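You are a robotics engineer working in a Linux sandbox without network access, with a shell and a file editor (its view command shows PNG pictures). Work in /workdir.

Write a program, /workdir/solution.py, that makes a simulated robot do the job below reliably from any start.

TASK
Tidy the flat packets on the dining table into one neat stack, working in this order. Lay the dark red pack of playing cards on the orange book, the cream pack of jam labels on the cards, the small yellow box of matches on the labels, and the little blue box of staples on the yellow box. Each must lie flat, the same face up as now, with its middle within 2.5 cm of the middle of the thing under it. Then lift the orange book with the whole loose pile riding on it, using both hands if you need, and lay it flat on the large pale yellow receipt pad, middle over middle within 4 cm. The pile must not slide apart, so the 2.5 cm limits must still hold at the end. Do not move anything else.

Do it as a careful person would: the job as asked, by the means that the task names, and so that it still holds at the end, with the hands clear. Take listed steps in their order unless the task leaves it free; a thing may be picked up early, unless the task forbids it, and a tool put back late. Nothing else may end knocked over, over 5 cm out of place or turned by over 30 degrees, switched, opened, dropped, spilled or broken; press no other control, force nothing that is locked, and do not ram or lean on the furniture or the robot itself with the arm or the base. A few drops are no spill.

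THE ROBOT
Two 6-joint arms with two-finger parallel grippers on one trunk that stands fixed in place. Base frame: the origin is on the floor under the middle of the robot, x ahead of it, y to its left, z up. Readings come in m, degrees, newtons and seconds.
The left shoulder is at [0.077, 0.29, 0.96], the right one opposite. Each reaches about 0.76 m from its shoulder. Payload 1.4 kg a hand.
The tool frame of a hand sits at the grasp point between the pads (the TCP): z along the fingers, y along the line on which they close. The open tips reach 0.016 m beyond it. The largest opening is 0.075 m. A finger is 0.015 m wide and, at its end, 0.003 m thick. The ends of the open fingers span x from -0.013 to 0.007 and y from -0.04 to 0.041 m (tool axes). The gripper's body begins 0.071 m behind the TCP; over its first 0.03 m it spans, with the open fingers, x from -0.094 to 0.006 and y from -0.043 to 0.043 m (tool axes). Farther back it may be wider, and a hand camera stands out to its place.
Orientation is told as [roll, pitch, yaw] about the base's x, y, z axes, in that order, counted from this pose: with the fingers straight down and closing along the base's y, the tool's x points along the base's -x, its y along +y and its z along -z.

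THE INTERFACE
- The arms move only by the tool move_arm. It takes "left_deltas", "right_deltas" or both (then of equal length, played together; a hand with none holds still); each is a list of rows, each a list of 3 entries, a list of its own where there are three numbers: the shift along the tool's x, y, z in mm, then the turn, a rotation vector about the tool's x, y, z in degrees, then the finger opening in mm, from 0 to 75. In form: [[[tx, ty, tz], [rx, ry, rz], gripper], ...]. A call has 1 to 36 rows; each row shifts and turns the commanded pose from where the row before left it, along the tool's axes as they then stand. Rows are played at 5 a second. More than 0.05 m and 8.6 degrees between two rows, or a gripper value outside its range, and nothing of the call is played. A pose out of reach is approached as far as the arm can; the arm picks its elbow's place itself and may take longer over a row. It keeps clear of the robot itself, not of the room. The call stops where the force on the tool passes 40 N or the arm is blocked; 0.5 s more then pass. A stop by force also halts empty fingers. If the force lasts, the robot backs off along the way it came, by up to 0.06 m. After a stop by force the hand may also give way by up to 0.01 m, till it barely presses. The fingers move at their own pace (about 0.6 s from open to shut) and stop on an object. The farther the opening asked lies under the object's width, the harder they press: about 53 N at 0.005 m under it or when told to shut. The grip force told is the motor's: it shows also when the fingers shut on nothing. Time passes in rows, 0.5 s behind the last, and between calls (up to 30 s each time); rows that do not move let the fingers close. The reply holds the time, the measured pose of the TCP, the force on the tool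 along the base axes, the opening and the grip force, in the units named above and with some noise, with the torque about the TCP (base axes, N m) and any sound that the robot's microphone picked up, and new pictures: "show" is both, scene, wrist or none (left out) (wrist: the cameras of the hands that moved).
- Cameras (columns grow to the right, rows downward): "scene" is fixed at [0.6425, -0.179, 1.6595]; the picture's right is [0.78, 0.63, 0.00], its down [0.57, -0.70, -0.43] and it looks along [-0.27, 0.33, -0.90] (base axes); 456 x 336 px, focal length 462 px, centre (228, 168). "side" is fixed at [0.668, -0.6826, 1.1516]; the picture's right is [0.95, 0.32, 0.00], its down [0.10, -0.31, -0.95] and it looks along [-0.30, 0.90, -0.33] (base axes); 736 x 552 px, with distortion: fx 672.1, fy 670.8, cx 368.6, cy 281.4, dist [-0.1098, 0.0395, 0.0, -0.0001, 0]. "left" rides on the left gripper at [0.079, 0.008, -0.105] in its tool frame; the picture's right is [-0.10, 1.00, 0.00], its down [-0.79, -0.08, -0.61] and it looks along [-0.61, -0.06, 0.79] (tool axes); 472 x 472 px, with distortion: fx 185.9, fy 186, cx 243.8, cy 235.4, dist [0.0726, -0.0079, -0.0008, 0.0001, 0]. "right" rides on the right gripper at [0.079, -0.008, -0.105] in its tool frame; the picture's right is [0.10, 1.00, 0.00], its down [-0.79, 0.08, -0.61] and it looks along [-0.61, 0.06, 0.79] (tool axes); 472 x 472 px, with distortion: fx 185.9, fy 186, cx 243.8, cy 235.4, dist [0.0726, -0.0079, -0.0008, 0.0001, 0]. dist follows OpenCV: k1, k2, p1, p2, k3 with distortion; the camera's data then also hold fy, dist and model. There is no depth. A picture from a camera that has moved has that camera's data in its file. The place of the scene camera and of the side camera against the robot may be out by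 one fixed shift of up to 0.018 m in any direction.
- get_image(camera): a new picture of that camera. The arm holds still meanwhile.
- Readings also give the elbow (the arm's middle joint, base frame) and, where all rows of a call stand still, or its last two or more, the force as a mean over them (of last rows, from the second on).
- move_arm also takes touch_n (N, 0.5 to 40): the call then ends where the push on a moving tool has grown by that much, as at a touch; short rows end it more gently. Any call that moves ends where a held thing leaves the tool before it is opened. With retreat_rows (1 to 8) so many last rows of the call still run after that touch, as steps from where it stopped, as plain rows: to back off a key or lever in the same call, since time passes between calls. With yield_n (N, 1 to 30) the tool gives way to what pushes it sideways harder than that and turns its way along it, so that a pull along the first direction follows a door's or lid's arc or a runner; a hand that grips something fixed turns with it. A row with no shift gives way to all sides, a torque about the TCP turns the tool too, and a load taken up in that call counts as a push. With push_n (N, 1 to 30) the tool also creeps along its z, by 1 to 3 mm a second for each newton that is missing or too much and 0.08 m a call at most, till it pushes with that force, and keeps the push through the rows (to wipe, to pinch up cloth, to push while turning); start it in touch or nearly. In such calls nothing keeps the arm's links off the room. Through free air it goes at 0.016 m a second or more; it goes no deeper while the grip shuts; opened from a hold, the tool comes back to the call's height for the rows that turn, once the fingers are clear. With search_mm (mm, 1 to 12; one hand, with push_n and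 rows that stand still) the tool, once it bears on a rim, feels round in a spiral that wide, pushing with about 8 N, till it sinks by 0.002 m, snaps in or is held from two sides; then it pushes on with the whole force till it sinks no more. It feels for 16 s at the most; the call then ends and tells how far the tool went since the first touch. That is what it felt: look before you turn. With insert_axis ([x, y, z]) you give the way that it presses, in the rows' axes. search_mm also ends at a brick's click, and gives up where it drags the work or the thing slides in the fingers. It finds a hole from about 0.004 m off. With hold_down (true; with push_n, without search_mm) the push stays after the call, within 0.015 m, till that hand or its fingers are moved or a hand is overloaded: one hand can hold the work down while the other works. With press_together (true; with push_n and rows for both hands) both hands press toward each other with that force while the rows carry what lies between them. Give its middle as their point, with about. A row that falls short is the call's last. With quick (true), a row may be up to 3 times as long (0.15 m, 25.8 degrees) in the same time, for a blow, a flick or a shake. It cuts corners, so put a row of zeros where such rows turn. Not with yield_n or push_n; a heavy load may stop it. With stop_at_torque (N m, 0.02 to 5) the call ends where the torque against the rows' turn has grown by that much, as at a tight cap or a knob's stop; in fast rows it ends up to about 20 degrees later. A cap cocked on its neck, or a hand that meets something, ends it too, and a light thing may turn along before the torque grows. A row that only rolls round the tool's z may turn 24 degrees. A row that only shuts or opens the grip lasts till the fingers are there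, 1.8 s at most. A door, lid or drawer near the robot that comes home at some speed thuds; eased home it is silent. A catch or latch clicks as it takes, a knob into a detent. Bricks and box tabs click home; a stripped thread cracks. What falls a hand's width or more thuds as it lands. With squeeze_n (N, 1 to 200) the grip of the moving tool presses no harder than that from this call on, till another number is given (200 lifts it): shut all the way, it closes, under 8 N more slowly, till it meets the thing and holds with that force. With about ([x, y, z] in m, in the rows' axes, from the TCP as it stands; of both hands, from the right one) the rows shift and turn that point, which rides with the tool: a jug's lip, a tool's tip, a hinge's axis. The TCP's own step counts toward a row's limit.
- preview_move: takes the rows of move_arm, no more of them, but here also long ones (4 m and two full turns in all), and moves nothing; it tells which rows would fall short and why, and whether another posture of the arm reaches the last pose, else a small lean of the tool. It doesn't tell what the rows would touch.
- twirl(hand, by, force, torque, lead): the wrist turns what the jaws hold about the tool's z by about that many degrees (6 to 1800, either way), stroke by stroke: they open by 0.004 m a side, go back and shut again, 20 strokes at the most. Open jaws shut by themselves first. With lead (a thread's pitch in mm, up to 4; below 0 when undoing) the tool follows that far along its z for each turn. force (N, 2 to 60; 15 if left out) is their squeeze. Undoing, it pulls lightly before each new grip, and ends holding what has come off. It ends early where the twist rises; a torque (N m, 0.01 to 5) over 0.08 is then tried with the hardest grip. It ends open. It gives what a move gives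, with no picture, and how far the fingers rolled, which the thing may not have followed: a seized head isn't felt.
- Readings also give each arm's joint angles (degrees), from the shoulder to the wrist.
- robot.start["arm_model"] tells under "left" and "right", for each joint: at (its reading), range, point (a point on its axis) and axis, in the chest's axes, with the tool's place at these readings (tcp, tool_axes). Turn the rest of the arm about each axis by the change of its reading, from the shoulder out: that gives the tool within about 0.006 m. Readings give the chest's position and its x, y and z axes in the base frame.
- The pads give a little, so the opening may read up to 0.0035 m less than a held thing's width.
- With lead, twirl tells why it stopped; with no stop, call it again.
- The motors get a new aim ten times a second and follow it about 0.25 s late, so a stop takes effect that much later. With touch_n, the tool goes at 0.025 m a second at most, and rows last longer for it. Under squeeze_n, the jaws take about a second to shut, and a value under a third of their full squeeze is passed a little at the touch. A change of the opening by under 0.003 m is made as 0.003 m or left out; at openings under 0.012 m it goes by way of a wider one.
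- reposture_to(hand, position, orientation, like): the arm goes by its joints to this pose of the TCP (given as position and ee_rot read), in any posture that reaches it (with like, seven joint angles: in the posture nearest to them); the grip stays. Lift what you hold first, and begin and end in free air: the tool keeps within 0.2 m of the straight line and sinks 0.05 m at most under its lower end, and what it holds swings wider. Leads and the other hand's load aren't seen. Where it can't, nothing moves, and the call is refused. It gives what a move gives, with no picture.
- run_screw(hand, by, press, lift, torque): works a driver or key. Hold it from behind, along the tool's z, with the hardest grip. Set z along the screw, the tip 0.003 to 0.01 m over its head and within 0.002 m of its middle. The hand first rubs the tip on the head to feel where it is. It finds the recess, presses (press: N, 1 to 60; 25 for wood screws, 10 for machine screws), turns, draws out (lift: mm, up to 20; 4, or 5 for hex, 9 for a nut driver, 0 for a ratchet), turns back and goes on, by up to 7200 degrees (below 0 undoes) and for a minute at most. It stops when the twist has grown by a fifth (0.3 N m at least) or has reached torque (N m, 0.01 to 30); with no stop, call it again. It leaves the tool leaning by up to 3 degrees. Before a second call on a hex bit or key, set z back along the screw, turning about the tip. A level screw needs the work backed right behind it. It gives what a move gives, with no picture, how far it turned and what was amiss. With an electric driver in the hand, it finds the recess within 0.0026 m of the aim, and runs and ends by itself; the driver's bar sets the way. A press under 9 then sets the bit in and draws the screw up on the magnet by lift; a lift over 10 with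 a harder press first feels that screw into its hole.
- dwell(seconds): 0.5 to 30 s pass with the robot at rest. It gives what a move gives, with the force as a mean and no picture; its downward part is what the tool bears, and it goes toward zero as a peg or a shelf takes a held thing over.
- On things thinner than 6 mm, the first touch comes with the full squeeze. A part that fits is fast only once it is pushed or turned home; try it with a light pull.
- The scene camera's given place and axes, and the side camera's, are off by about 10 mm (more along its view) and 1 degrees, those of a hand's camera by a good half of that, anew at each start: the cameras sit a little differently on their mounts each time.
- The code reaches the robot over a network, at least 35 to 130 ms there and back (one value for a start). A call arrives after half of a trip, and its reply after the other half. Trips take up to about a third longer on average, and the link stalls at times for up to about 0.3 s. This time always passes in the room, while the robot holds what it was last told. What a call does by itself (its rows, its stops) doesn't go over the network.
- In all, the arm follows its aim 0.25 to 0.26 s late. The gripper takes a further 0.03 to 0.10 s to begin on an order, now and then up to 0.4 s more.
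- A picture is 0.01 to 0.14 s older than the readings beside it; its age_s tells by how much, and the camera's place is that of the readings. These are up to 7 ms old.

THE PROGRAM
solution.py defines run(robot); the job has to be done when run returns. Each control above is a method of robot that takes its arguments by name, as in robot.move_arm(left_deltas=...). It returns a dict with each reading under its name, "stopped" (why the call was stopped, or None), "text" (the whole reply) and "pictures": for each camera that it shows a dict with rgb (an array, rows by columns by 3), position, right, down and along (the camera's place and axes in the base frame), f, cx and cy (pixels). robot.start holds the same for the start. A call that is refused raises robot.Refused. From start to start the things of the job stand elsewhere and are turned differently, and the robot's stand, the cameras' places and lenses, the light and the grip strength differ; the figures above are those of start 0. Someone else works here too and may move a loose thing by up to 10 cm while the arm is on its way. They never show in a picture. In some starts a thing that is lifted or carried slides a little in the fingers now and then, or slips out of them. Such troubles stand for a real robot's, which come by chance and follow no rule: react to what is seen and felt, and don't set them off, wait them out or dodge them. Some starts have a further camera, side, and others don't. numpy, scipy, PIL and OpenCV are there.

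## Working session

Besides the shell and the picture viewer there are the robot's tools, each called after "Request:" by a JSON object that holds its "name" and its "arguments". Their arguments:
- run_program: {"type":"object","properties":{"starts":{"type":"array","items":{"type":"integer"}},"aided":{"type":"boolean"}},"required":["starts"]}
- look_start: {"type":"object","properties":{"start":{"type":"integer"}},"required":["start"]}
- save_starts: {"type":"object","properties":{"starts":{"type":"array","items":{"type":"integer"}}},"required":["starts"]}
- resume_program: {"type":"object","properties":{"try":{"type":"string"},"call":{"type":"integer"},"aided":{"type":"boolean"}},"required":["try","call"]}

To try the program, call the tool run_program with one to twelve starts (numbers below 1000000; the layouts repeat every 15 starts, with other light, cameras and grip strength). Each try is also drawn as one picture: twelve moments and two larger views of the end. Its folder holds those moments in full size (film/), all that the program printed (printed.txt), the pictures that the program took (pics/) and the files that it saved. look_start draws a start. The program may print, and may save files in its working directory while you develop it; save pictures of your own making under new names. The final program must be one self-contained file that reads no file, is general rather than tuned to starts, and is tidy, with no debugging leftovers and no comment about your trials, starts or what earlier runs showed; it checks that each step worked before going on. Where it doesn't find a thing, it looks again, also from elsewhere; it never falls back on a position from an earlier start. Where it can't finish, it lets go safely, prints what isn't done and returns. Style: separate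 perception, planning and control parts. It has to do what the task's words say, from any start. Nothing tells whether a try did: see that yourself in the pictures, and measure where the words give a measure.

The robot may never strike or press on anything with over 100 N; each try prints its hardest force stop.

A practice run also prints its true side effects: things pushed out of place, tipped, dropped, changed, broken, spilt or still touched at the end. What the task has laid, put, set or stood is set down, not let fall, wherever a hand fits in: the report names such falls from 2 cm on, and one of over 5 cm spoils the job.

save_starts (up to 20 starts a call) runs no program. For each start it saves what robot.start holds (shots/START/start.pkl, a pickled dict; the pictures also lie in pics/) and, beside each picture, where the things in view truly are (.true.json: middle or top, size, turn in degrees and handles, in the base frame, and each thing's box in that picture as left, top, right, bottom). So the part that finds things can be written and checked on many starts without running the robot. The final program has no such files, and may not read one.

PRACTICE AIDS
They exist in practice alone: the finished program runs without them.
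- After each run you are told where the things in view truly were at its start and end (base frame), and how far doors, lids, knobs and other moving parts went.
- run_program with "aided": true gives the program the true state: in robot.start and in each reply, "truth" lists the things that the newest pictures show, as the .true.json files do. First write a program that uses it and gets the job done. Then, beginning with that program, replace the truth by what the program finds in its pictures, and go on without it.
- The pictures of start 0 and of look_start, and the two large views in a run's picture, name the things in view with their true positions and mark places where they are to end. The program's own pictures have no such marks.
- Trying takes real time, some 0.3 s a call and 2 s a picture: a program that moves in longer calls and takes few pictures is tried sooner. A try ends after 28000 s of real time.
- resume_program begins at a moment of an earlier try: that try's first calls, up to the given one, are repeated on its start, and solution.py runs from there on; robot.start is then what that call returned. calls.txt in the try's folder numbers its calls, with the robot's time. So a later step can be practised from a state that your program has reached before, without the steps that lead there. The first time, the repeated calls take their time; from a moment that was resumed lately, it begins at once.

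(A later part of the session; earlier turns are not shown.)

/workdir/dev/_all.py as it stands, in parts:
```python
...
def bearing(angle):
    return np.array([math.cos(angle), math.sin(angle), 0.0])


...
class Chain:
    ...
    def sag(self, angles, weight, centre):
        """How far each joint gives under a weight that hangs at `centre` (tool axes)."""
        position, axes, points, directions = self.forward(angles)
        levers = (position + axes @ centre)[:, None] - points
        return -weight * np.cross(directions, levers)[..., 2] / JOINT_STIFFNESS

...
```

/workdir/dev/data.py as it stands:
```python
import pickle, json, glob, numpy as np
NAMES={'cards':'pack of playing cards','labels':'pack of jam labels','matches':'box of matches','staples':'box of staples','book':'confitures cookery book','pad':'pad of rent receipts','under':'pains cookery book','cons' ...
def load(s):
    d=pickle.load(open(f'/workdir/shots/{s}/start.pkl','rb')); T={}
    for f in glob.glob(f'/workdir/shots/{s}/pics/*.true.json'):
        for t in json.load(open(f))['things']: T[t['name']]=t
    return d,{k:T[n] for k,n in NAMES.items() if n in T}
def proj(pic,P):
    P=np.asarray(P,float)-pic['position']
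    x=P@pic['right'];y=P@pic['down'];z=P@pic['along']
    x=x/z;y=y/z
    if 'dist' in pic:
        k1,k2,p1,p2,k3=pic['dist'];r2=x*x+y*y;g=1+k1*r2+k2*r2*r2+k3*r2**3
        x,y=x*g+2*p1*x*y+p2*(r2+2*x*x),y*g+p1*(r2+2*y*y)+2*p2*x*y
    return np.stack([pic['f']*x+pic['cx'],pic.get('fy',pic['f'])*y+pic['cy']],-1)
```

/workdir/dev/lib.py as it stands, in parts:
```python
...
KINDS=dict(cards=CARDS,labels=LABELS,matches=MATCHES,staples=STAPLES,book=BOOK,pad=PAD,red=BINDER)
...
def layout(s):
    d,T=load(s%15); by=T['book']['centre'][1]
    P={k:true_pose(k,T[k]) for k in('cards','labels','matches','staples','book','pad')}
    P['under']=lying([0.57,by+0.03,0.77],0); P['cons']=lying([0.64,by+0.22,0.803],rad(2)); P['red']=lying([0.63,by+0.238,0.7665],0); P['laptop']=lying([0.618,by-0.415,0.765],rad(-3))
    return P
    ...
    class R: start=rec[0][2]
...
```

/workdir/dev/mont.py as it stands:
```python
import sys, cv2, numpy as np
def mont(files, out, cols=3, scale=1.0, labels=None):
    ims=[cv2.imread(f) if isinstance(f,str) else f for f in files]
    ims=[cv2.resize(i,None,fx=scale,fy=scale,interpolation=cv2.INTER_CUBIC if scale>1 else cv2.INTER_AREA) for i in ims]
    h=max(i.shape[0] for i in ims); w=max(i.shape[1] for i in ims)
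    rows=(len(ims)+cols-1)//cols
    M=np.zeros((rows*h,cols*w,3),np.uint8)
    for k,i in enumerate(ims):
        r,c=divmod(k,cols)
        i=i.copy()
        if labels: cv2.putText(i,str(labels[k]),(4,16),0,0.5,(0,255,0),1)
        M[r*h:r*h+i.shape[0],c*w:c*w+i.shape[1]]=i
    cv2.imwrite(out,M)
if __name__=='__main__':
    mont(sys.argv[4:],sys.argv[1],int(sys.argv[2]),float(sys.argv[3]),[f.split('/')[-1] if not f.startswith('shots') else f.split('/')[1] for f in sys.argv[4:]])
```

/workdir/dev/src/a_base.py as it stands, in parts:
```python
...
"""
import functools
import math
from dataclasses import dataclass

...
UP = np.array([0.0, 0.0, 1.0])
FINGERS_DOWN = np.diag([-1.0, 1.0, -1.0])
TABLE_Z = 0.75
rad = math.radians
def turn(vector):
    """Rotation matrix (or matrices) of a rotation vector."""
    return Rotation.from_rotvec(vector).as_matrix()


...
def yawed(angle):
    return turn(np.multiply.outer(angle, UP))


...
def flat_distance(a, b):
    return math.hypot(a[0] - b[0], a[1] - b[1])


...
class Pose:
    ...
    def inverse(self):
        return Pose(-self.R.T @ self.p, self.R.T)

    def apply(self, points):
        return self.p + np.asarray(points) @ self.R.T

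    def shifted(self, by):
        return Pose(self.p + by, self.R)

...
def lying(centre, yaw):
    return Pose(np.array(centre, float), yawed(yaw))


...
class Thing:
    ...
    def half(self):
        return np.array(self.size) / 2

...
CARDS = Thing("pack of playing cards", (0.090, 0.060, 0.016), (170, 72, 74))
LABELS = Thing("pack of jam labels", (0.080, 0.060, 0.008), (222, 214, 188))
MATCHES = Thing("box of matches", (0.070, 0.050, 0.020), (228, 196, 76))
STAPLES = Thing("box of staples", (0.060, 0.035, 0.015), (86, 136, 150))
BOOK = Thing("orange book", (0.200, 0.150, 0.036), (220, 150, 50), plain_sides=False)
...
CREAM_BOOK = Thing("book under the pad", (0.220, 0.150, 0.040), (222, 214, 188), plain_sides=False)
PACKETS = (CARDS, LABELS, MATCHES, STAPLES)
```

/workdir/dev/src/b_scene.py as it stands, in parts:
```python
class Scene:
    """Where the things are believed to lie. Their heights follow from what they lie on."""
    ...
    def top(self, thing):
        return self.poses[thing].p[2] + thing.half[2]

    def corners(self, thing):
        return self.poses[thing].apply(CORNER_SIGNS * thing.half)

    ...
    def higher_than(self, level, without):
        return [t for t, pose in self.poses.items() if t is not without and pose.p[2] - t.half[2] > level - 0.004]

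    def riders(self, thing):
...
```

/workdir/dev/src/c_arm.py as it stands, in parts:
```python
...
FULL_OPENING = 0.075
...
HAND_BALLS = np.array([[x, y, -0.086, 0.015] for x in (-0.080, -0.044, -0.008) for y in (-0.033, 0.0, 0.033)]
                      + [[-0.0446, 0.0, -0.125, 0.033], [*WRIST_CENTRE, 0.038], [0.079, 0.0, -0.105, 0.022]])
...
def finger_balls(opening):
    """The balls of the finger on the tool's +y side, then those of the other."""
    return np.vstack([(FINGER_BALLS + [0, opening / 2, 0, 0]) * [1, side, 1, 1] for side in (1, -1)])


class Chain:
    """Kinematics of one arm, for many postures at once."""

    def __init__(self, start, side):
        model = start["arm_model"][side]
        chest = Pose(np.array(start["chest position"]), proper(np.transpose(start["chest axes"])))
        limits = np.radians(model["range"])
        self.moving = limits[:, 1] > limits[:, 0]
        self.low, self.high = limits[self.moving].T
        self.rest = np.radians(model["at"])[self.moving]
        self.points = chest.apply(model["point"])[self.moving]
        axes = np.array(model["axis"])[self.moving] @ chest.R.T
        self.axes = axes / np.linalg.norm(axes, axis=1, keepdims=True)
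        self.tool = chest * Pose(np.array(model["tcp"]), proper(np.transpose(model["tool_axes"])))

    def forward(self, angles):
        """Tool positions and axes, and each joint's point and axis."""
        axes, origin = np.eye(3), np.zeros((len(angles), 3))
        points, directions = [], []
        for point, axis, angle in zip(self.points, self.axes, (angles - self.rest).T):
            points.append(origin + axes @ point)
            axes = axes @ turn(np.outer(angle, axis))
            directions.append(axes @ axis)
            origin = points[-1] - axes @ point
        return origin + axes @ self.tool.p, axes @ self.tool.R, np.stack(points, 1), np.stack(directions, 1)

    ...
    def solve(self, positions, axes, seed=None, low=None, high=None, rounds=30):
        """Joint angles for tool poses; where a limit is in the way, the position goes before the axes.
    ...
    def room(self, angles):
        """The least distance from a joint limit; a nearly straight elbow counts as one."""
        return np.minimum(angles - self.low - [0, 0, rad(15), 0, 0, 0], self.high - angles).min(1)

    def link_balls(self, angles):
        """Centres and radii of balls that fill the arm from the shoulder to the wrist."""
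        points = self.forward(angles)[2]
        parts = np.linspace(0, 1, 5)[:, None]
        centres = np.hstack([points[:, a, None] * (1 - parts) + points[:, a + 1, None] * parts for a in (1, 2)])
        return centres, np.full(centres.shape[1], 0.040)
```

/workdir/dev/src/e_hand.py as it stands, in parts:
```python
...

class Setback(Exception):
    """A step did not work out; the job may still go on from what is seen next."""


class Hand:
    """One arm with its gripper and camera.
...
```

```bash
cd /workdir/dev && python3 - <<'E'
import re
p='src/c_arm.py'; s=open(p).read()
s=s.replace('''        self.low, self.high = limits[self.moving].T
''','''        self.limits = limits[self.moving].T
        self.low, self.high = self.limits + np.radians([[1, 1, 16, 1, 1, 1], [-1] * 6])
''')
s=s.replace('''    def forward(self, angles):
''','''    def twisted(self, twist):
        """The same arm with its tool turned about the grasp point."""
        chain = copy.copy(self)
        chain.tool = Pose(self.tool.p, self.tool.R @ twist)
        return chain

    def forward(self, angles):
''')
s=s.replace('''        """The least distance from a joint limit; a nearly straight elbow counts as one."""
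        return np.minimum(angles - self.low - [0, 0, rad(15), 0, 0, 0], self.high - angles).min(1)
''','''        """The least distance from a joint limit."""
        return np.minimum(angles - self.low, self.high - angles).min(1)
''')
s=s.replace('''    """Kinematics of one arm, for many postures at once."""''','''    """Kinematics of one arm, for many postures at once. `low` and `high` keep the elbow bent."""''')
open(p,'w').write(s)
p='src/a_base.py'; s=open(p).read()
s=s.replace('import functools\n','import copy\nimport functools\n')
s=s.replace('from dataclasses import dataclass','from dataclasses import dataclass, replace')
s=s.replace('''PACKETS = (CARDS, LABELS, MATCHES, STAPLES)
''','''PACKETS = (CARDS, LABELS, MATCHES, STAPLES)
PILE = (BOOK, *PACKETS)


class Setback(Exception):
    """A step did not work out; the job may still go on from what is seen next."""
''')
open(p,'w').write(s)
p='src/b_scene.py'; s=open(p).read()
s=s.replace('''    def corners(self, thing):
''','''    def bottom(self, thing):
        return self.poses[thing].p[2] - thing.half[2]

    def corners(self, thing):
''')
s=s.replace('''        return [t for t, pose in self.poses.items() if t is not without and pose.p[2] - t.half[2] > level - 0.004]
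''','''        return [t for t in self.poses if t is not without and self.bottom(t) > level - 0.004]

    def lies_on(self, thing, base, within):
        return (thing in self.poses and base in self.poses and abs(self.bottom(thing) - self.top(base)) < 0.004
                and flat_distance(self.poses[thing].p, self.poses[base].p) < within)

    def distances(self, points, without=None, above=0.0):
        """How far points are from the table and from the things, taken as columns; only tops over `above` count."""
        nearest = points[..., 2] - (TABLE_Z if TABLE_Z > above else 0.0)
        for thing, pose in self.poses.items():
            if thing is not without and self.top(thing) > above:
                local = (points - pose.p) @ pose.R
                beyond = np.concatenate([abs(local[..., :2]), local[..., 2:]], -1) - thing.half
                apart = np.linalg.norm(np.maximum(beyond, 0), axis=-1) + np.minimum(beyond.max(-1), 0)
                nearest = np.minimum(nearest, apart)
        return nearest
''')
open(p,'w').write(s)
E
cat > src/d_plan.py <<'E'


HOVER = 0.065
TIP_CORNER = np.array([0.007, 0.0, 0.016])
LEANS = np.radians([0, 10, 20, 25, 30, 35, 40])
PLAYS = np.array([0.0035, 0.0055, 0.0075, 0.0100])  # between a finger and the thing it passes
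RELAY_COST = 1.5


def leaning(heading, lean):
    """Tool axes with the fingers pointing down, tipped by `lean` toward `heading`."""
    return yawed(heading) @ turn([0, -lean, 0]) @ FINGERS_DOWN


def shortfall(value, comfortable, least):
    """A cost that is 0 from the comfortable value up, 4 at the least one and endless below that."""
    return np.where(value < least, np.inf, 4 * np.square(np.maximum(comfortable - value, 0) / (comfortable - least)))


def tip_height(thing):
    """How far the fingertips stay above the underside of a packet that they hold."""
    return 0.3 * thing.thickness if thing.thickness > 0.01 else 0.0005


def outline(thing):
    """Points round the underside of a thing."""
    rim = [[a, b, -1] for a in np.linspace(-1, 1, 4) for b in np.linspace(-1, 1, 3) if max(abs(a), abs(b)) == 1]
    return np.array(rim) * thing.half


@dataclass(frozen=True, eq=False)
class Grasp:
    """A way to hold a thing; `tool` is the tool's pose in the thing's frame."""
    side: str
    thing: Thing
    tool: Pose
    width: float


def packet_grasps(thing):
    for side, quarter, lean in itertools.product(SIDES, range(4), LEANS):
        width = thing.size[1 - quarter % 2]
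        if width + 2 * PLAYS[2] < FULL_OPENING + 1e-6:
            axes = leaning(quarter * math.pi / 2, lean)
            position = axes @ [0.0, 0.0, -0.012]
            position[2] = tip_height(thing) - thing.half[2] - axes[2] @ TIP_CORNER
            yield Grasp(side, thing, Pose(position, axes), width)


class Planner:
    """Chooses grasps, places and routes that the arms reach with room to spare."""

    def __init__(self, scene, arms):
        self.scene, self.arms = scene, arms

    def gaps(self, positions, axes, balls, without=None, above=0.0):
        centres = positions[:, None] + balls[:, :3] @ axes.swapaxes(1, 2)
        return self.scene.distances(centres, without, above) - balls[:, 3]

    def plays(self, grasp, positions, axes, floor):
        """For tool poses: the best play for each of the two fingers, and the margin that is left."""
        plays = PLAYS[grasp.width + 2 * PLAYS < FULL_OPENING + 1e-6]
        gaps = np.array([self.gaps(positions, axes, finger_balls(grasp.width + 2 * play), grasp.thing, floor + 0.002)
                         .reshape(len(positions), 2, -1).min(2) for play in plays])
        margins = np.minimum(gaps, plays[:, None, None])
        return plays[margins.argmax(0)], margins.max(0).min(1)

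    def approach(self, grasp):
        """The tool's pose and the opening with which to go round a packet where it now lies."""
        goal = self.scene.poses[grasp.thing] * grasp.tool
        plays = self.plays(grasp, goal.p[None], goal.R[None], self.scene.bottom(grasp.thing))[0][0]
        return goal.shifted(goal.R[:, 1] * (plays[0] - plays[1]) / 2), grasp.width + plays.sum()

    def costs(self, grasp, places):
        """The cost of taking or leaving a packet at each of the places (x, y, z, yaw), all at one height."""
        chain, frames = self.arms[grasp.side], yawed(places[:, 3])
        positions, axes = places[:, :3] + frames @ grasp.tool.p, frames @ grasp.tool.R
        costs = shortfall(self.gaps(positions, axes, HAND_BALLS, grasp.thing).min(1), 0.02, 0.0)
        costs += shortfall(self.plays(grasp, positions, axes, places[0, 2] - grasp.thing.half[2])[1], 0.0075, -0.005)
        angles = np.tile(chain.rest, (len(places), 1))
        for rise in (0.0, 0.03):
            if (left := np.isfinite(costs)).any():
                angles[left], miss, askew = chain.solve(positions[left] + rise * UP, axes[left], angles[left], rounds=16)
                room = np.where((miss < 0.001) & (askew < rad(0.5)), chain.room(angles[left]), 0.0)
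                costs[left] += shortfall(room, rad(14), rad(1)) / 2
        return costs

    def cost_here(self, grasp):
        pose = self.scene.poses[grasp.thing]
        return float(self.costs(grasp, np.array([[*pose.p, pose.yaw]]))[0])

    def onto(self, grasp, base):
        """The cost of laying a packet on its base, squarely if possible, and its pose there."""
        if base is None:
            return 0.0, None
        under, turns = self.scene.poses[base], np.radians(np.arange(0, 360, 15))
        centre = [*under.p[:2], self.scene.top(base) + grasp.thing.half[2]]
        costs = self.costs(grasp, np.c_[np.tile(centre, (len(turns), 1)), under.yaw + turns]) + 2 * abs(np.sin(turns))
        return float(costs.min()), lying(centre, under.yaw + turns[costs.argmin()])

    def relay_places(self, thing, base, count=150):
        """Free places on the table from which a packet can go on to its base, with their costs."""
        low, high = self.scene.table
        grid = np.meshgrid(np.arange(low[0], 0.6, 0.015), np.arange(low[1], high[1], 0.02),
                           TABLE_Z + thing.half[2], np.radians(np.arange(0, 180, 15)))
        places = np.stack(grid, -1).reshape(-1, 4)
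        rims = places[:, None, :3] + outline(thing) @ yawed(places[:, 3]).swapaxes(1, 2)
        costs = shortfall(self.scene.distances(rims, thing, TABLE_Z + 0.002).min(1), 0.03, 0.008)
        keep = np.isfinite(costs) & ((rims[..., :2] > low) & (rims[..., :2] < high)).all((1, 2))
        places, costs = places[keep], costs[keep]
        if base is not None and len(places):
            onward = sorted(((self.onto(g, base)[0], g) for g in packet_grasps(thing)), key=lambda item: item[0])
            costs += np.min([cost + self.costs(grasp, places) for cost, grasp in onward[:6]], 0)
        best = np.argsort(costs)[:3 * count]
        return places[best], costs[best] + RELAY_COST

    def aside(self, grasp, relays, start):
        """The cost of the best relay place for this grasp, and the packet's pose there."""
        places, costs = relays
        if not len(places):
            return np.inf, None
        costs = costs + self.costs(grasp, places) + np.linalg.norm(places[:, :2] - start[:2], axis=1)
        best = places[costs.argmin()]
        return float(costs.min()), lying(best[:3], best[3])

    def choose_grasp(self, thing, base):
        """The best grasp for bringing a packet to its base, by way of the table if need be; no base clears it away."""
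        usable = sorted(((self.cost_here(g), g) for g in packet_grasps(thing)), key=lambda item: item[0])
        usable = [(cost, grasp) for cost, grasp in usable if np.isfinite(cost)]
        if not usable:
            raise Setback(f"no hand can take the {thing.name} where it lies")
        totals = np.array([cost + self.onto(grasp, base)[0] if base else np.inf for cost, grasp in usable])
        if totals.min() > usable[0][0] + RELAY_COST:
            relays = self.relay_places(thing, base)
            for k, (cost, grasp) in enumerate(usable):
                if cost + RELAY_COST < totals.min():
                    totals[k] = min(totals[k], cost + self.aside(grasp, relays, self.scene.poses[thing].p)[0])
        if not np.isfinite(totals.min()):
            raise Setback(f"there is nowhere to bring the {thing.name}")
        return usable[totals.argmin()][1]

    def choose_place(self, grasp, base, start):
        """Where to lay a held packet: its pose, and its base or None for the table."""
        cost, pose = self.onto(grasp, base) if base else (np.inf, None)
        if cost > RELAY_COST:
            relay_cost, relay_pose = self.aside(grasp, self.relay_places(grasp.thing, base), start)
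            if relay_cost < cost:
                return relay_pose, None
        if not np.isfinite(cost):
            raise Setback(f"there is nowhere to lay the {grasp.thing.name}")
        return pose, base

    def route(self, side, angles, goal, opening, held=None):
        """Three legs of tool poses to a goal: up, across on the lowest clear level, and down."""
        chain = self.arms[side]
        start, balls = chain.pose(angles), np.vstack([finger_balls(opening), HAND_BALLS])
        if held:
            rim = held.tool.inverse().apply(outline(held.thing))
            balls = np.vstack([balls, np.c_[rim, np.zeros(len(rim))]])
        end = chain.solve(goal.p[None], goal.R[None])[0][0]
        best = (-np.inf, None)
        for rise in np.arange(0.0, 0.2, 0.015):
            level = min(start.p[2], goal.p[2]) + rise
            tops = np.array([[*pose.p[:2], max(level, pose.p[2])] for pose in (start, goal)])
            corners = [angles, *chain.solve(tops, np.array([start.R, goal.R]), np.array([angles, end]))[0], end]
            legs = [np.linspace(a, b, 2 + int(abs(b - a).max() / rad(3))) for a, b in zip(corners, corners[1:])]
            links, radii = chain.link_balls(legs[1])
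            gap = min(self.gaps(*chain.forward(legs[1])[:2], balls).min(), (self.scene.distances(links) - radii).min())
            best = max(best, (gap - 0.02 * rise, legs), key=lambda item: item[0])
            if gap > 0.025:
                break
        return [[chain.pose(posture) for posture in leg[1:]] for leg in best[1] if abs(leg[-1] - leg[0]).max() > rad(0.3)]
E
sed -i 's/^import math$/import itertools\nimport math/' src/a_base.py
sed -i 's/^TABLE_Z = 0.75$/TABLE_Z = 0.75\nSIDES = ("left", "right")/' src/a_base.py
sed -i 's/^def outline(thing):/def underside(thing):/; s/ outline(thing) @/ underside(thing) @/; s/apply(outline(held.thing))/apply(underside(held.thing))/' src/d_plan.py
python3 - <<'E'
p='/workdir/dev/src/e_hand.py'; s=open(p).read()
s=s.replace('''class Setback(Exception):
    """A step did not work out; the job may still go on from what is seen next."""


''','')
open(p,'w').write(s)
E
cat > pl1.py <<'E'
from lib import *
from multiprocessing import Pool
def desc(g,pose):
    t=pose*g.tool; z=t.R[:,2]; y=t.R[:,1]
    return f"{g.side[0]} w{g.width*1000:.0f} lean{math.degrees(math.acos(min(1,-z[2]))):.0f} h{math.degrees(math.atan2(-y[0],y[1])):.0f}"
def one(s):
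    d,_=load(s); P=layout(s); sc=Scene(); sc.poses={KINDS[k]:p for k,p in P.items()}
    c=np.vstack([sc.corners(t) for t in sc.poses])[:,:2]; sc.table=(c.min(0),c.max(0))
    pl=Planner(sc,{side:Chain(d,side) for side in SIDES}); out=[f"layout {s}"]
    for base,th in zip(PILE,PACKETS):
        line=f"  {th.name[-7:]:8s}"; t0=time.time()
        for k in range(3):
            try:
                g=pl.choose_grasp(th,base); src=sc.poses[th]; t=src*g.tool
                m=pl.plays(g,t.p[None],t.R[None],sc.bottom(th)); hb=pl.gaps(t.p[None],t.R[None],HAND_BALLS,th).min()
                line+=f" [{desc(g,src)} c{pl.cost_here(g):.1f} m{m[1][0]*1000:.1f} b{hb*1000:.0f}]"
                del sc.poses[th]; pose,b=pl.choose_place(g,base,src.p); sc.poses[th]=pose
                line+=f" -> {'base' if b else pose.p[:2]} h{desc(g,pose).split('h')[-1]} c{pl.cost_here(g):.1f}"
                if b: break
            except Setback as e: line+=' FAIL '+str(e); sc.poses[th]=lying([*sc.poses[base].p[:2],sc.top(base)+th.half[2]],0); break
        out.append(line+f" {time.time()-t0:.0f}s")
    return '\n'.join(out)
if __name__=='__main__':
    for o in Pool(2).imap(one,[int(a) for a in sys.argv[1:]] or range(15)): print(o,flush=True)
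E
OMP_NUM_THREADS=1 python3 pl1.py
```

```text
layout 0
  g cards  [l w60 lean40 h-90 c1.3 m0.5 b26] -> base h-0 c0.0 0s
   labels  [r w60 lean30 h52 c0.0 m7.5 b47] -> base h-0 c0.0 0s
  matches  [r w50 lean30 h85 c0.0 m10.0 b45] -> base h-0 c0.0 0s
  staples  [l w35 lean40 h-61 c0.0 m10.0 b28] -> base h-15 c0.0 0s
layout 1
  g cards  [l w60 lean40 h-90 c0.1 m7.5 b29] -> base h-30 c0.1 0s
   labels  [r w60 lean30 h10 c0.0 m7.5 b41] -> base h-30 c0.0 0s
  matches  [r w50 lean35 h-0 c0.0 m10.0 b42] -> base h-30 c0.0 0s
  staples  [r w35 lean35 h42 c0.0 m10.0 b40] -> base h-30 c0.0 0s
layout 2
  g cards  [l w60 lean40 h90 c0.0 m7.5 b29] -> base h-0 c0.0 0s
   labels  [r w60 lean30 h51 c0.0 m7.5 b47] -> base h-0 c0.0 0s
  matches  [r w50 lean30 h-8 c0.0 m10.0 b53] -> base h-0 c0.0 0s
  staples  [r w35 lean35 h-36 c0.0 m10.0 b40] -> base h-0 c0.0 0s
layout 3
  g cards  [l w60 lean40 h-90 c0.0 m7.5 b29] -> base h-30 c0.1 0s
   labels  [r w60 lean30 h27 c0.0 m7.5 b47] -> base h-30 c0.0 0s
  matches  [r w50 lean35 h93 c0.0 m10.0 b27] -> base h-30 c0.0 0s
  staples  [r w60 lean30 h32 c0.0 m7.5 b49] -> base h60 c0.0 0s
layout 4
  g cards  [r w60 lean30 h90 c0.0 m7.5 b34] -> base h-0 c0.0 0s
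   labels  [r w60 lean25 h-7 c0.0 m7.5 b39] -> base h-0 c0.0 0s
  matches  [r w50 lean25 h93 c0.0 m10.0 b44] -> base h-0 c0.0 0s
  staples  [r w35 lean30 h-11 c0.0 m10.0 b51] -> base h-0 c0.0 0s
layout 5
  g cards  [l w60 lean40 h-90 c0.1 m5.9 b29] -> base h-0 c0.0 0s
   labels  [r w60 lean30 h90 c0.0 m7.5 b35] -> base h-0 c0.0 0s
  matches  [r w50 lean30 h42 c0.0 m10.0 b53] -> base h-0 c0.0 0s
  staples  [r w35 lean35 h51 c0.0 m10.0 b40] -> base h-0 c0.0 0s
layout 6
  g cards  [l w60 lean40 h90 c0.1 m7.5 b29] -> base h-30 c0.1 0s
   labels  [r w60 lean30 h67 c0.0 m7.5 b43] -> base h-30 c0.0 0s
  matches  [r w50 lean35 h24 c0.0 m10.0 b42] -> base h-30 c0.0 0s
  staples  [r w35 lean35 h25 c0.0 m10.0 b40] -> base h-30 c0.0 0s
layout 7
  g cards  [l w60 lean35 h90 c0.0 m7.5 b23] -> base h-15 c0.0 0s
   labels  [r w60 lean35 h-0 c0.0 m7.5 b36] -> base h-15 c0.0 0s
  matches  [l w50 lean40 h35 c0.0 m10.0 b30] -> base h-15 c0.0 0s
  staples  [l w35 lean40 h-69 c0.0 m10.0 b28] -> base h-15 c0.0 0s
layout 8
  g cards  [l w60 lean0 h-90 c0.0 m7.5 b60] -> [0.407 0.239] h75 c0.0 [r w60 lean40 h75 c0.0 m7.5 b29] -> base h-0 c0.0 4s
   labels  [r w60 lean20 h3 c0.0 m7.5 b53] -> base h-0 c0.0 0s
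  matches  [r w50 lean20 h-5 c0.0 m10.0 b64] -> base h-0 c0.0 0s
  staples  [r w35 lean25 h82 c0.0 m10.0 b50] -> base h-0 c0.0 0s
layout 9
  g cards  [l w60 lean40 h-90 c0.0 m7.5 b29] -> base h-30 c0.1 0s
   labels  [r w60 lean30 h-0 c0.0 m7.5 b47] -> base h-30 c0.0 0s
  matches  [l w50 lean0 h-69 c0.0 m10.0 b33] -> [0.397 0.089] h-0 c0.0 [r w50 lean35 h-0 c0.0 m10.0 b42] -> base h-30 c0.0 8s
  staples  [r w60 lean30 h-10 c0.0 m7.5 b51] -> base h60 c0.0 0s
layout 10
  g cards  [l w60 lean40 h90 c0.1 m7.5 b29] -> base h-30 c0.1 0s
   labels  [r w60 lean30 h8 c0.0 m7.5 b46] -> base h-30 c0.0 0s
  matches  [r w50 lean35 h87 c0.0 m10.0 b42] -> base h-30 c0.0 0s
  staples  [r w60 lean30 h-23 c0.0 m7.5 b49] -> base h60 c0.0 0s
layout 11
  g cards  [l w60 lean40 h90 c0.2 m7.5 b16] -> base h-30 c0.1 0s
   labels  [r w60 lean30 h85 c0.0 m7.5 b19] -> base h-30 c0.0 0s
  matches  [l w50 lean0 h-40 c0.0 m10.0 b63] -> [0.367 0.129] h-135 c0.0 [r w50 lean35 h45 c0.0 m10.0 b42] -> base h-30 c0.0 9s
  staples  [r w35 lean35 h68 c0.0 m10.0 b40] -> base h-30 c0.0 0s
layout 12
  g cards  [r w60 lean25 h90 c0.0 m7.5 b62] -> base h-0 c0.0 0s
   labels  [r w60 lean25 h60 c0.0 m7.5 b50] -> base h-0 c0.0 0s
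  matches  [r w50 lean25 h93 c0.0 m7.5 b63] -> base h-0 c0.0 0s
  staples  [r w60 lean35 h1 c0.0 m7.5 b40] -> base h75 c0.0 0s
layout 13
  g cards  [l w60 lean40 h-90 c0.4 m3.5 b29] -> [0.384 0.219] h15 c0.0 [r w60 lean40 h15 c0.0 m7.5 b29] -> base h-0 c0.0 4s
   labels  [r w60 lean20 h-9 c0.0 m7.5 b35] -> base h-0 c0.0 0s
  matches  [r w50 lean20 h-28 c0.0 m10.0 b69] -> base h-0 c0.0 0s
  staples  [r w35 lean25 h96 c0.0 m10.0 b61] -> base h-0 c0.0 0s
layout 14
  g cards  [l w60 lean0 h-90 c0.0 m7.5 b62] -> [0.405 0.219] h90 c0.0 [r w60 lean40 h90 c0.0 m7.5 b20] -> base h-0 c0.0 5s
   labels  [r w60 lean20 h95 c0.0 m7.5 b68] -> base h-0 c0.0 0s
  matches  [r w50 lean20 h-11 c0.0 m10.0 b67] -> base h-0 c0.0 0s
  staples  [r w35 lean25 h99 c0.0 m10.0 b55] -> base h-0 c0.0 0s
```

```bash
cd /workdir/dev && cat > bk1.py <<'E'
from lib import *
def sideways(head, dip=0.0):
    z = bearing(head) * math.cos(dip) - UP * math.sin(dip)
    x = bearing(head + math.pi / 2)
    return np.column_stack([x, np.cross(z, x), z])
d,_=load(0); ch=Chain(d,'right')
seed=np.radians([0,70,95,-75,20,90])
for by in(-0.04,-0.09,-0.14):
  for h in (60,64,68,72,76):
    R=sideways(rad(h)); tool=Pose(np.array([-0.061,-0.046,0])-R@TIP_CORNER,R)
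    book=lying([0.57,by,0.808],0); end=lying([0.64-0.018,by+0.22-0.013,0.853],0)
    out=f"by{by} h{h}"
    g=book*tool
    for name,pose,w in(('pre',Pose(g.p-0.04*R[:,2]+0.004*UP,sideways(rad(h),rad(4))),0),('grip',g,0),('take',g,12),('lift',g.shifted(0.07*UP),12),('over',(end*tool).shifted(0.025*UP),12),('on',end*tool,0)):
        q,m,a=ch.solve(pose.p[None],pose.R[None],seed,*(ch.limits+np.array([[-1],[1]])*0.5))
        c=q-ch.sag(q,w,tool.inverse().p)
        out+=f" | {name} {np.degrees(c[0,3:5]).round(0)}"
    print(out, np.degrees(c[0]).round(0))
print(np.degrees(ch.limits))
E
OMP_NUM_THREADS=1 python3 bk1.py; python3 - <<'E'
import json
d=json.load(open('/workdir/shots/0/pics/000_side.true.json'))
for t in d['things']: print(t['name'],t['centre'],t.get('size'),t.get('yaw'),t.get('foot_top_z'))
E
```

```text
by-0.04 h60 | pre [-83.  30.] | grip [-90.  34.] | take [-102.   34.] | lift [-94.  34.] | over [-77.  58.] | on [-62.  58.] [ 28.  72.  80. -62.  58.  90.]
by-0.04 h64 | pre [-78.  25.] | grip [-87.  30.] | take [-98.  30.] | lift [-91.  30.] | over [-74.  53.] | on [-60.  53.] [ 27.  74.  76. -60.  53.  90.]
by-0.04 h68 | pre [-73.  21.] | grip [-84.  25.] | take [-95.  25.] | lift [-88.  25.] | over [-71.  48.] | on [-57.  48.] [ 26.  76.  71. -57.  48.  90.]
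by-0.04 h72 | pre [-67.  17.] | grip [-81.  21.] | take [-91.  21.] | lift [-84.  21.] | over [-67.  43.] | on [-54.  43.] [ 25.  78.  66. -54.  43.  90.]
by-0.04 h76 | pre [-58.  13.] | grip [-78.  17.] | take [-87.  17.] | lift [-81.  17.] | over [-63.  39.] | on [-50.  39.] [ 25.  81.  60. -50.  39.  90.]
by-0.09 h60 | pre [-80.  22.] | grip [-90.  27.] | take [-100.   27.] | lift [-93.  27.] | over [-81.  52.] | on [-67.  52.] [ 22.  69.  88. -67.  52.  90.]
by-0.09 h64 | pre [-74.  18.] | grip [-87.  23.] | take [-97.  23.] | lift [-89.  23.] | over [-78.  48.] | on [-65.  48.] [ 22.  70.  84. -65.  48.  90.]
by-0.09 h68 | pre [-66.  14.] | grip [-84.  19.] | take [-93.  19.] | lift [-86.  19.] | over [-74.  43.] | on [-62.  43.] [ 21.  72.  80. -62.  43.  90.]
by-0.09 h72 | pre [-55.  10.] | grip [-81.  15.] | take [-89.  15.] | lift [-83.  15.] | over [-71.  38.] | on [-59.  38.] [ 20.  74.  75. -59.  38.  90.]
by-0.09 h76 | pre [-38.   7.] | grip [-78.  11.] | take [-86.  11.] | lift [-79.  11.] | over [-67.  34.] | on [-56.  34.] [ 20.  76.  69. -56.  34.  90.]
by-0.14 h60 | pre [-72.  15.] | grip [-88.  20.] | take [-97.  20.] | lift [-90.  20.] | over [-83.  47.] | on [-71.  47.] [ 17.  67.  94. -71.  47.  90.]
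by-0.14 h64 | pre [-62.  12.] | grip [-86.  16.] | take [-94.  16.] | lift [-87.  16.] | over [-80.  42.] | on [-68.  42.] [ 16.  68.  90. -68.  42.  90.]
by-0.14 h68 | pre [-48.   8.] | grip [-83.  12.] | take [-90.  12.] | lift [-83.  12.] | over [-77.  37.] | on [-65.  37.] [ 16.  70.  86. -65.  37.  90.]
by-0.14 h72 | pre [-18.   5.] | grip [-80.   8.] | take [-86.   8.] | lift [-80.   8.] | over [-73.  33.] | on [-63.  33.] [ 15.  72.  81. -63.  33.  90.]
by-0.14 h76 | pre [42.  4.] | grip [-77.   5.] | take [-83.   5.] | lift [-77.   5.] | over [-69.  29.] | on [-60.  29.] [ 15.  74.  76. -60.  29.  90.]
[[-148.  -88.    2.  -88.    2. -118.]
 [ 173.  118.  175.   88.  178.  118.]]
pack of playing cards [0.426, 0.174, 0.758] [0.06, 0.09, 0.016] 180.0 [0.75, 0.766]
confitures cookery book [0.57, -0.04, 0.808] [0.036, 0.15, 0.2] 90.0 [0.79, 0.826]
pack of jam labels [0.386, -0.152, 0.754] [0.08, 0.06, 0.008] -128.0 [0.75, 0.758]
box of matches [0.387, 0.074, 0.76] [0.07, 0.05, 0.02] -95.0 [0.75, 0.77]
box of staples [0.406, -0.01, 0.757] [0.06, 0.035, 0.015] -61.0 [0.75, 0.765]
pad of rent receipts [0.64, 0.18, 0.829] [0.1, 0.19, 0.012] 180.0 [0.823, 0.835]
pains cookery book [0.57, -0.01, 0.77] [0.04, 0.15, 0.2] 90.0 [0.75, 0.79]
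conserves cookery book [0.64, 0.18, 0.803] [0.04, 0.15, 0.22] 92.0 [0.783, 0.823]
red display book cover [0.63, 0.206, 0.782] None None None
red display book [0.63, 0.198, 0.765] [0.233, 0.32, 0.031] -90.0 [0.75, 0.781]
black lead [0.578, -0.328, 0.752] None None None
```

```bash
cd /workdir/runs; for d in 007_start0 007_start2 007_start5 007_start8 007_start11 007_start13; do echo $d; cut -c1-150 $d/printed.txt; done; for d in 006_start0 006_start1; do echo $d; grep look $d/printed.txt | cut -c1-200 | head -3; done
```

```text
007_start0
left 0.8588099901449769 [ 0.0003  0.0008 -0.0002] [ 0.9766 -1.7043  1.52  ]
right 0.8507103641065651 [-0.0015 -0.0022 -0.01  ] [ 0.8352  0.2641 -3.332 ]
left [0.376  0.301  0.9607] [ 0.7462 -2.341   1.5602]
left [0.3777 0.1015 0.9616] [ 1.3063 -1.7924  1.4826]
left [0.4201 0.1208 1.0188] [ 1.3684 -1.8267  1.2063]
right [ 0.3804 -0.0215  0.9637] [ 1.1949  0.2945 -3.3094]
right [ 0.4003 -0.2205  0.9553] [ 0.6635  0.9104 -3.4894]
right [ 0.3995 -0.1502  1.0172] [ 0.7829  0.5424 -3.6251]
007_start2
left 0.8589238874413225 [-0.0012 -0.0064 -0.007 ] [-0.9294 -1.8632  0.6707]
right 0.8885432089889186 [-0.0021  0.0016  0.0033] [-2.8294 -3.6501 -3.2604]
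left [0.3776 0.3011 0.9609] [-0.5622 -1.8203  0.5363]
left [0.3776 0.0996 0.9634] [-0.2327 -2.0043  0.6201]
left [0.4203 0.1194 1.0192] [-0.3357 -2.0717  0.4153]
right [ 0.3732 -0.0314  0.9642] [-3.0888 -3.0787 -3.0022]
right [ 0.3918 -0.2309  0.9572] [-1.6168 -3.7376 -3.2187]
right [ 0.3926 -0.1615  1.0184] [-2.2229 -3.4796 -2.3785]
007_start5
left 0.8464723298348071 [ 0.0015 -0.003  -0.0077] [ 2.158  -4.5501 -2.6104]
right 0.8509710129959931 [ 0.001  -0.0042 -0.0059] [-0.9944 -1.8512 -0.1113]
left [0.3759 0.2998 0.9626] [ 0.8368 -4.9157 -2.915 ]
left [0.3793 0.1031 0.9606] [ 3.0251 -3.968  -2.4654]
left [0.4214 0.1186 1.0181] [ 2.5233 -3.8728 -4.2029]
right [ 0.3808 -0.0212  0.9635] [-0.9241 -1.9591  0.0341]
right [ 0.4024 -0.2196  0.9561] [-0.7946 -2.1583 -0.19  ]
right [ 0.4014 -0.1496  1.0177] [-0.8513 -1.855   0.1154]
007_start8
left 0.8653521411902677 [ 0.0027 -0.0012  0.0089] [-1.541 -5.267  1.425]
right 0.7471823014386794 [ 0.0023 -0.002  -0.0046] [ 2.1001  0.7992 -0.4952]
left [0.3603 0.0994 0.9605] [ 1.0677 -5.2841  1.4335]
left [ 0.3126 -0.0338  0.9586] [ 2.3648 -4.1992  1.3947]
left [ 0.3581 -0.0298  1.0118] [ 1.666  -4.518   0.4873]
right [ 0.3799 -0.0203  0.9642] [ 2.2066  0.5439 -0.7281]
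right [ 0.4008 -0.22    0.9573] [ 1.6597  1.5507 -0.4699]
right [ 0.4007 -0.1496  1.0181] [ 2.0732  1.3405 -0.981 ]
007_start11
left 0.8590102445628349 [-0.0048  0.0015  0.0016] [-0.6389  0.2669 -3.3518]
right 0.871178215703088 [0.0042 0.0027 0.0044] [ 1.7141 -0.184   0.5353]
left [0.3767 0.2994 0.9618] [-1.7603 -0.6953 -3.4215]
left [0.3775 0.098  0.9619] [-1.5796 -1.5188 -3.3297]
left [0.4198 0.1196 1.0181] [-1.4726 -1.7438 -3.3146]
right [ 0.3806 -0.02    0.9631] [1.3981 0.2116 0.4364]
right [ 0.4017 -0.2205  0.9578] [0.9943 0.2683 0.4118]
right [ 0.4007 -0.1489  1.0169] [0.9076 0.6938 0.0227]
007_start13
left 0.8695964799126287 [ 0.0022 -0.0085  0.0086] [ 0.243  -3.3477 -0.3699]
right 0.8599207235721107 [-0.0032  0.0024  0.0014] [ 0.4527  0.3791 -2.5409]
left [0.3781 0.301  0.9597] [-1.3337 -2.7357 -0.5097]
left [0.3792 0.1011 0.9623] [-0.2861 -3.0596 -0.4719]
left [0.4216 0.12   1.0186] [-0.4397 -2.9883 -0.9263]
right [ 0.3811 -0.0212  0.9643] [ 0.7174  0.4143 -2.677 ]
right [ 0.401  -0.2206  0.9568] [ 0.3808  1.5071 -2.7993]
right [ 0.3997 -0.1501  1.0175] [ 0.1733  0.8116 -3.0637]
006_start0
look [ 0.5681 -0.1186  0.853 ] twist [-0.02 -0.22 -2.28] lead [-0.46  0.16  0.04  0.24 -0.54 -0.28] q [  1.  71.  85. -69.  20.  96.] [-4.1, -0.5, 3.3] 0.0197
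look [ 0.5709 -0.112   0.8598] twist [ 0.17 -0.36 -2.36] lead [ 0.09  0.74 -0.44  0.06  0.16 -0.26] q [  2.  70.  84. -64.  20.  92.] [-2.9, -0.6, 2.9] 0.0197
look [ 0.5751 -0.1024  0.8631] twist [ 0.25 -0.38 -2.35] lead [ 0.09  0.44  0.2  -0.26  0.32 -0.39] q [  3.  70.  83. -64.  20.  93.] [-2.7, -0.8, 3.1] 0.0197
006_start1
look [ 0.5684 -0.1708  0.8554] twist [0.22 0.35 3.33] lead [-0.22  0.86 -0.37 -0.57 -0.32  0.39] q [ -5.  70.  88. -72.  17.  95.] [-3.1, 1.1, 3.0] 0.02
look [ 0.5704 -0.1633  0.8607] twist [-0.3  -0.05  3.42] lead [ 0.25  0.77 -0.46  0.41  0.4  -0.83] q [ -4.  69.  85. -66.  14.  88.] [-3.7, -0.7, 2.8] 0.02
look [ 0.5751 -0.1531  0.8668] twist [0.14 0.2  3.39] lead [ 0.16  1.1   0.02 -0.74  0.5   0.22] q [ -3.  68.  84. -61.  15.  85.] [-3.8, -0.7, 2.7] 0.02
```

```bash
cd /workdir/dev; python3 - <<'E'
import pickle
r=pickle.load(open('../runs/007_start8/rec.pkl','rb'))
for n,k,o in r[1:4]:
    print(n,o.get('stopped'),'|',o.get('text','')[:330].replace('\n',' / '))
print(r[2][2].keys())
print(r[3][2].get('truth') and r[3][2]['truth'][0])
E
head -c 600 ../runs/007_start8/calls.txt
```

```text
move_arm None | time_s: 2.4 / left_position: [0.2726, 0.3136, 1.0178] / left_ee_rot: [-0.9, 4.4, 0.9] / left_ft_force: [0.9, 0.8, -0.1] / left_moment: [0.05, -0.04, -0.01] / left_opening: 0.0751 / left_grip_force: 0.2 / left_joint angles: [-3.7, 1.1, 0.0, 95.8, 87.5, 89.3, -2.7] / left_elbow: [0.0851, 0.3022, 1.224] / left hand out of reach, approached as far as
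move_arm None | time_s: 5.8 / left_position: [0.2726, 0.3136, 1.0177] / left_ee_rot: [-0.9, 4.4, 1.0] / left_ft_force: [1.5, -0.7, 1.5] / left_moment: [0.07, 0.0, -0.03] / left_opening: 0.0751 / left_grip_force: 0.1 / left_joint angles: [-3.7, 1.1, 0.0, 95.9, 87.5, 89.3, -2.7] / left_elbow: [0.0851, 0.3022, 1.224] / right_position: [0.218, -0.4682, 1.0191] / right
get_image None | taken
dict_keys(['stopped', 'text', 'time_s', 'left_position', 'left_ee_rot', 'left_ft_force', 'left_moment', 'left_opening', 'left_grip_force', 'left_joint angles', 'left_elbow', 'right_position', 'right_ee_rot', 'right_ft_force', 'right_moment', 'right_opening', 'right_grip_force', 'right_joint angles', 'right_elbow', "right joints allow a turn about the tool's z of", 'chest position', 'chest axes', 'truth', 'pictures'])
{'name': 'pack of playing cards', 'centre': [0.425, 0.257, 0.758], 'size': [0.06, 0.09, 0.016], 'yaw': 180.0, 'tilt': 0, 'foot_top_z': [0.75, 0.766]}
1 2.4 s move_arm
2 5.8 s move_arm
3 6.0 s get_image
4 8.7 s move_arm
5 9.5 s move_arm
6 11.5 s move_arm
7 12.3 s move_arm
8 14.1 s move_arm
9 14.9 s move_arm
10 19.1 s move_arm
11 23.7 s move_arm
12 24.5 s move_arm
13 27.1 s move_arm
14 27.9 s move_arm
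15 29.7 s move_arm
16 30.5 s move_arm
17 34.3 s move_arm
```

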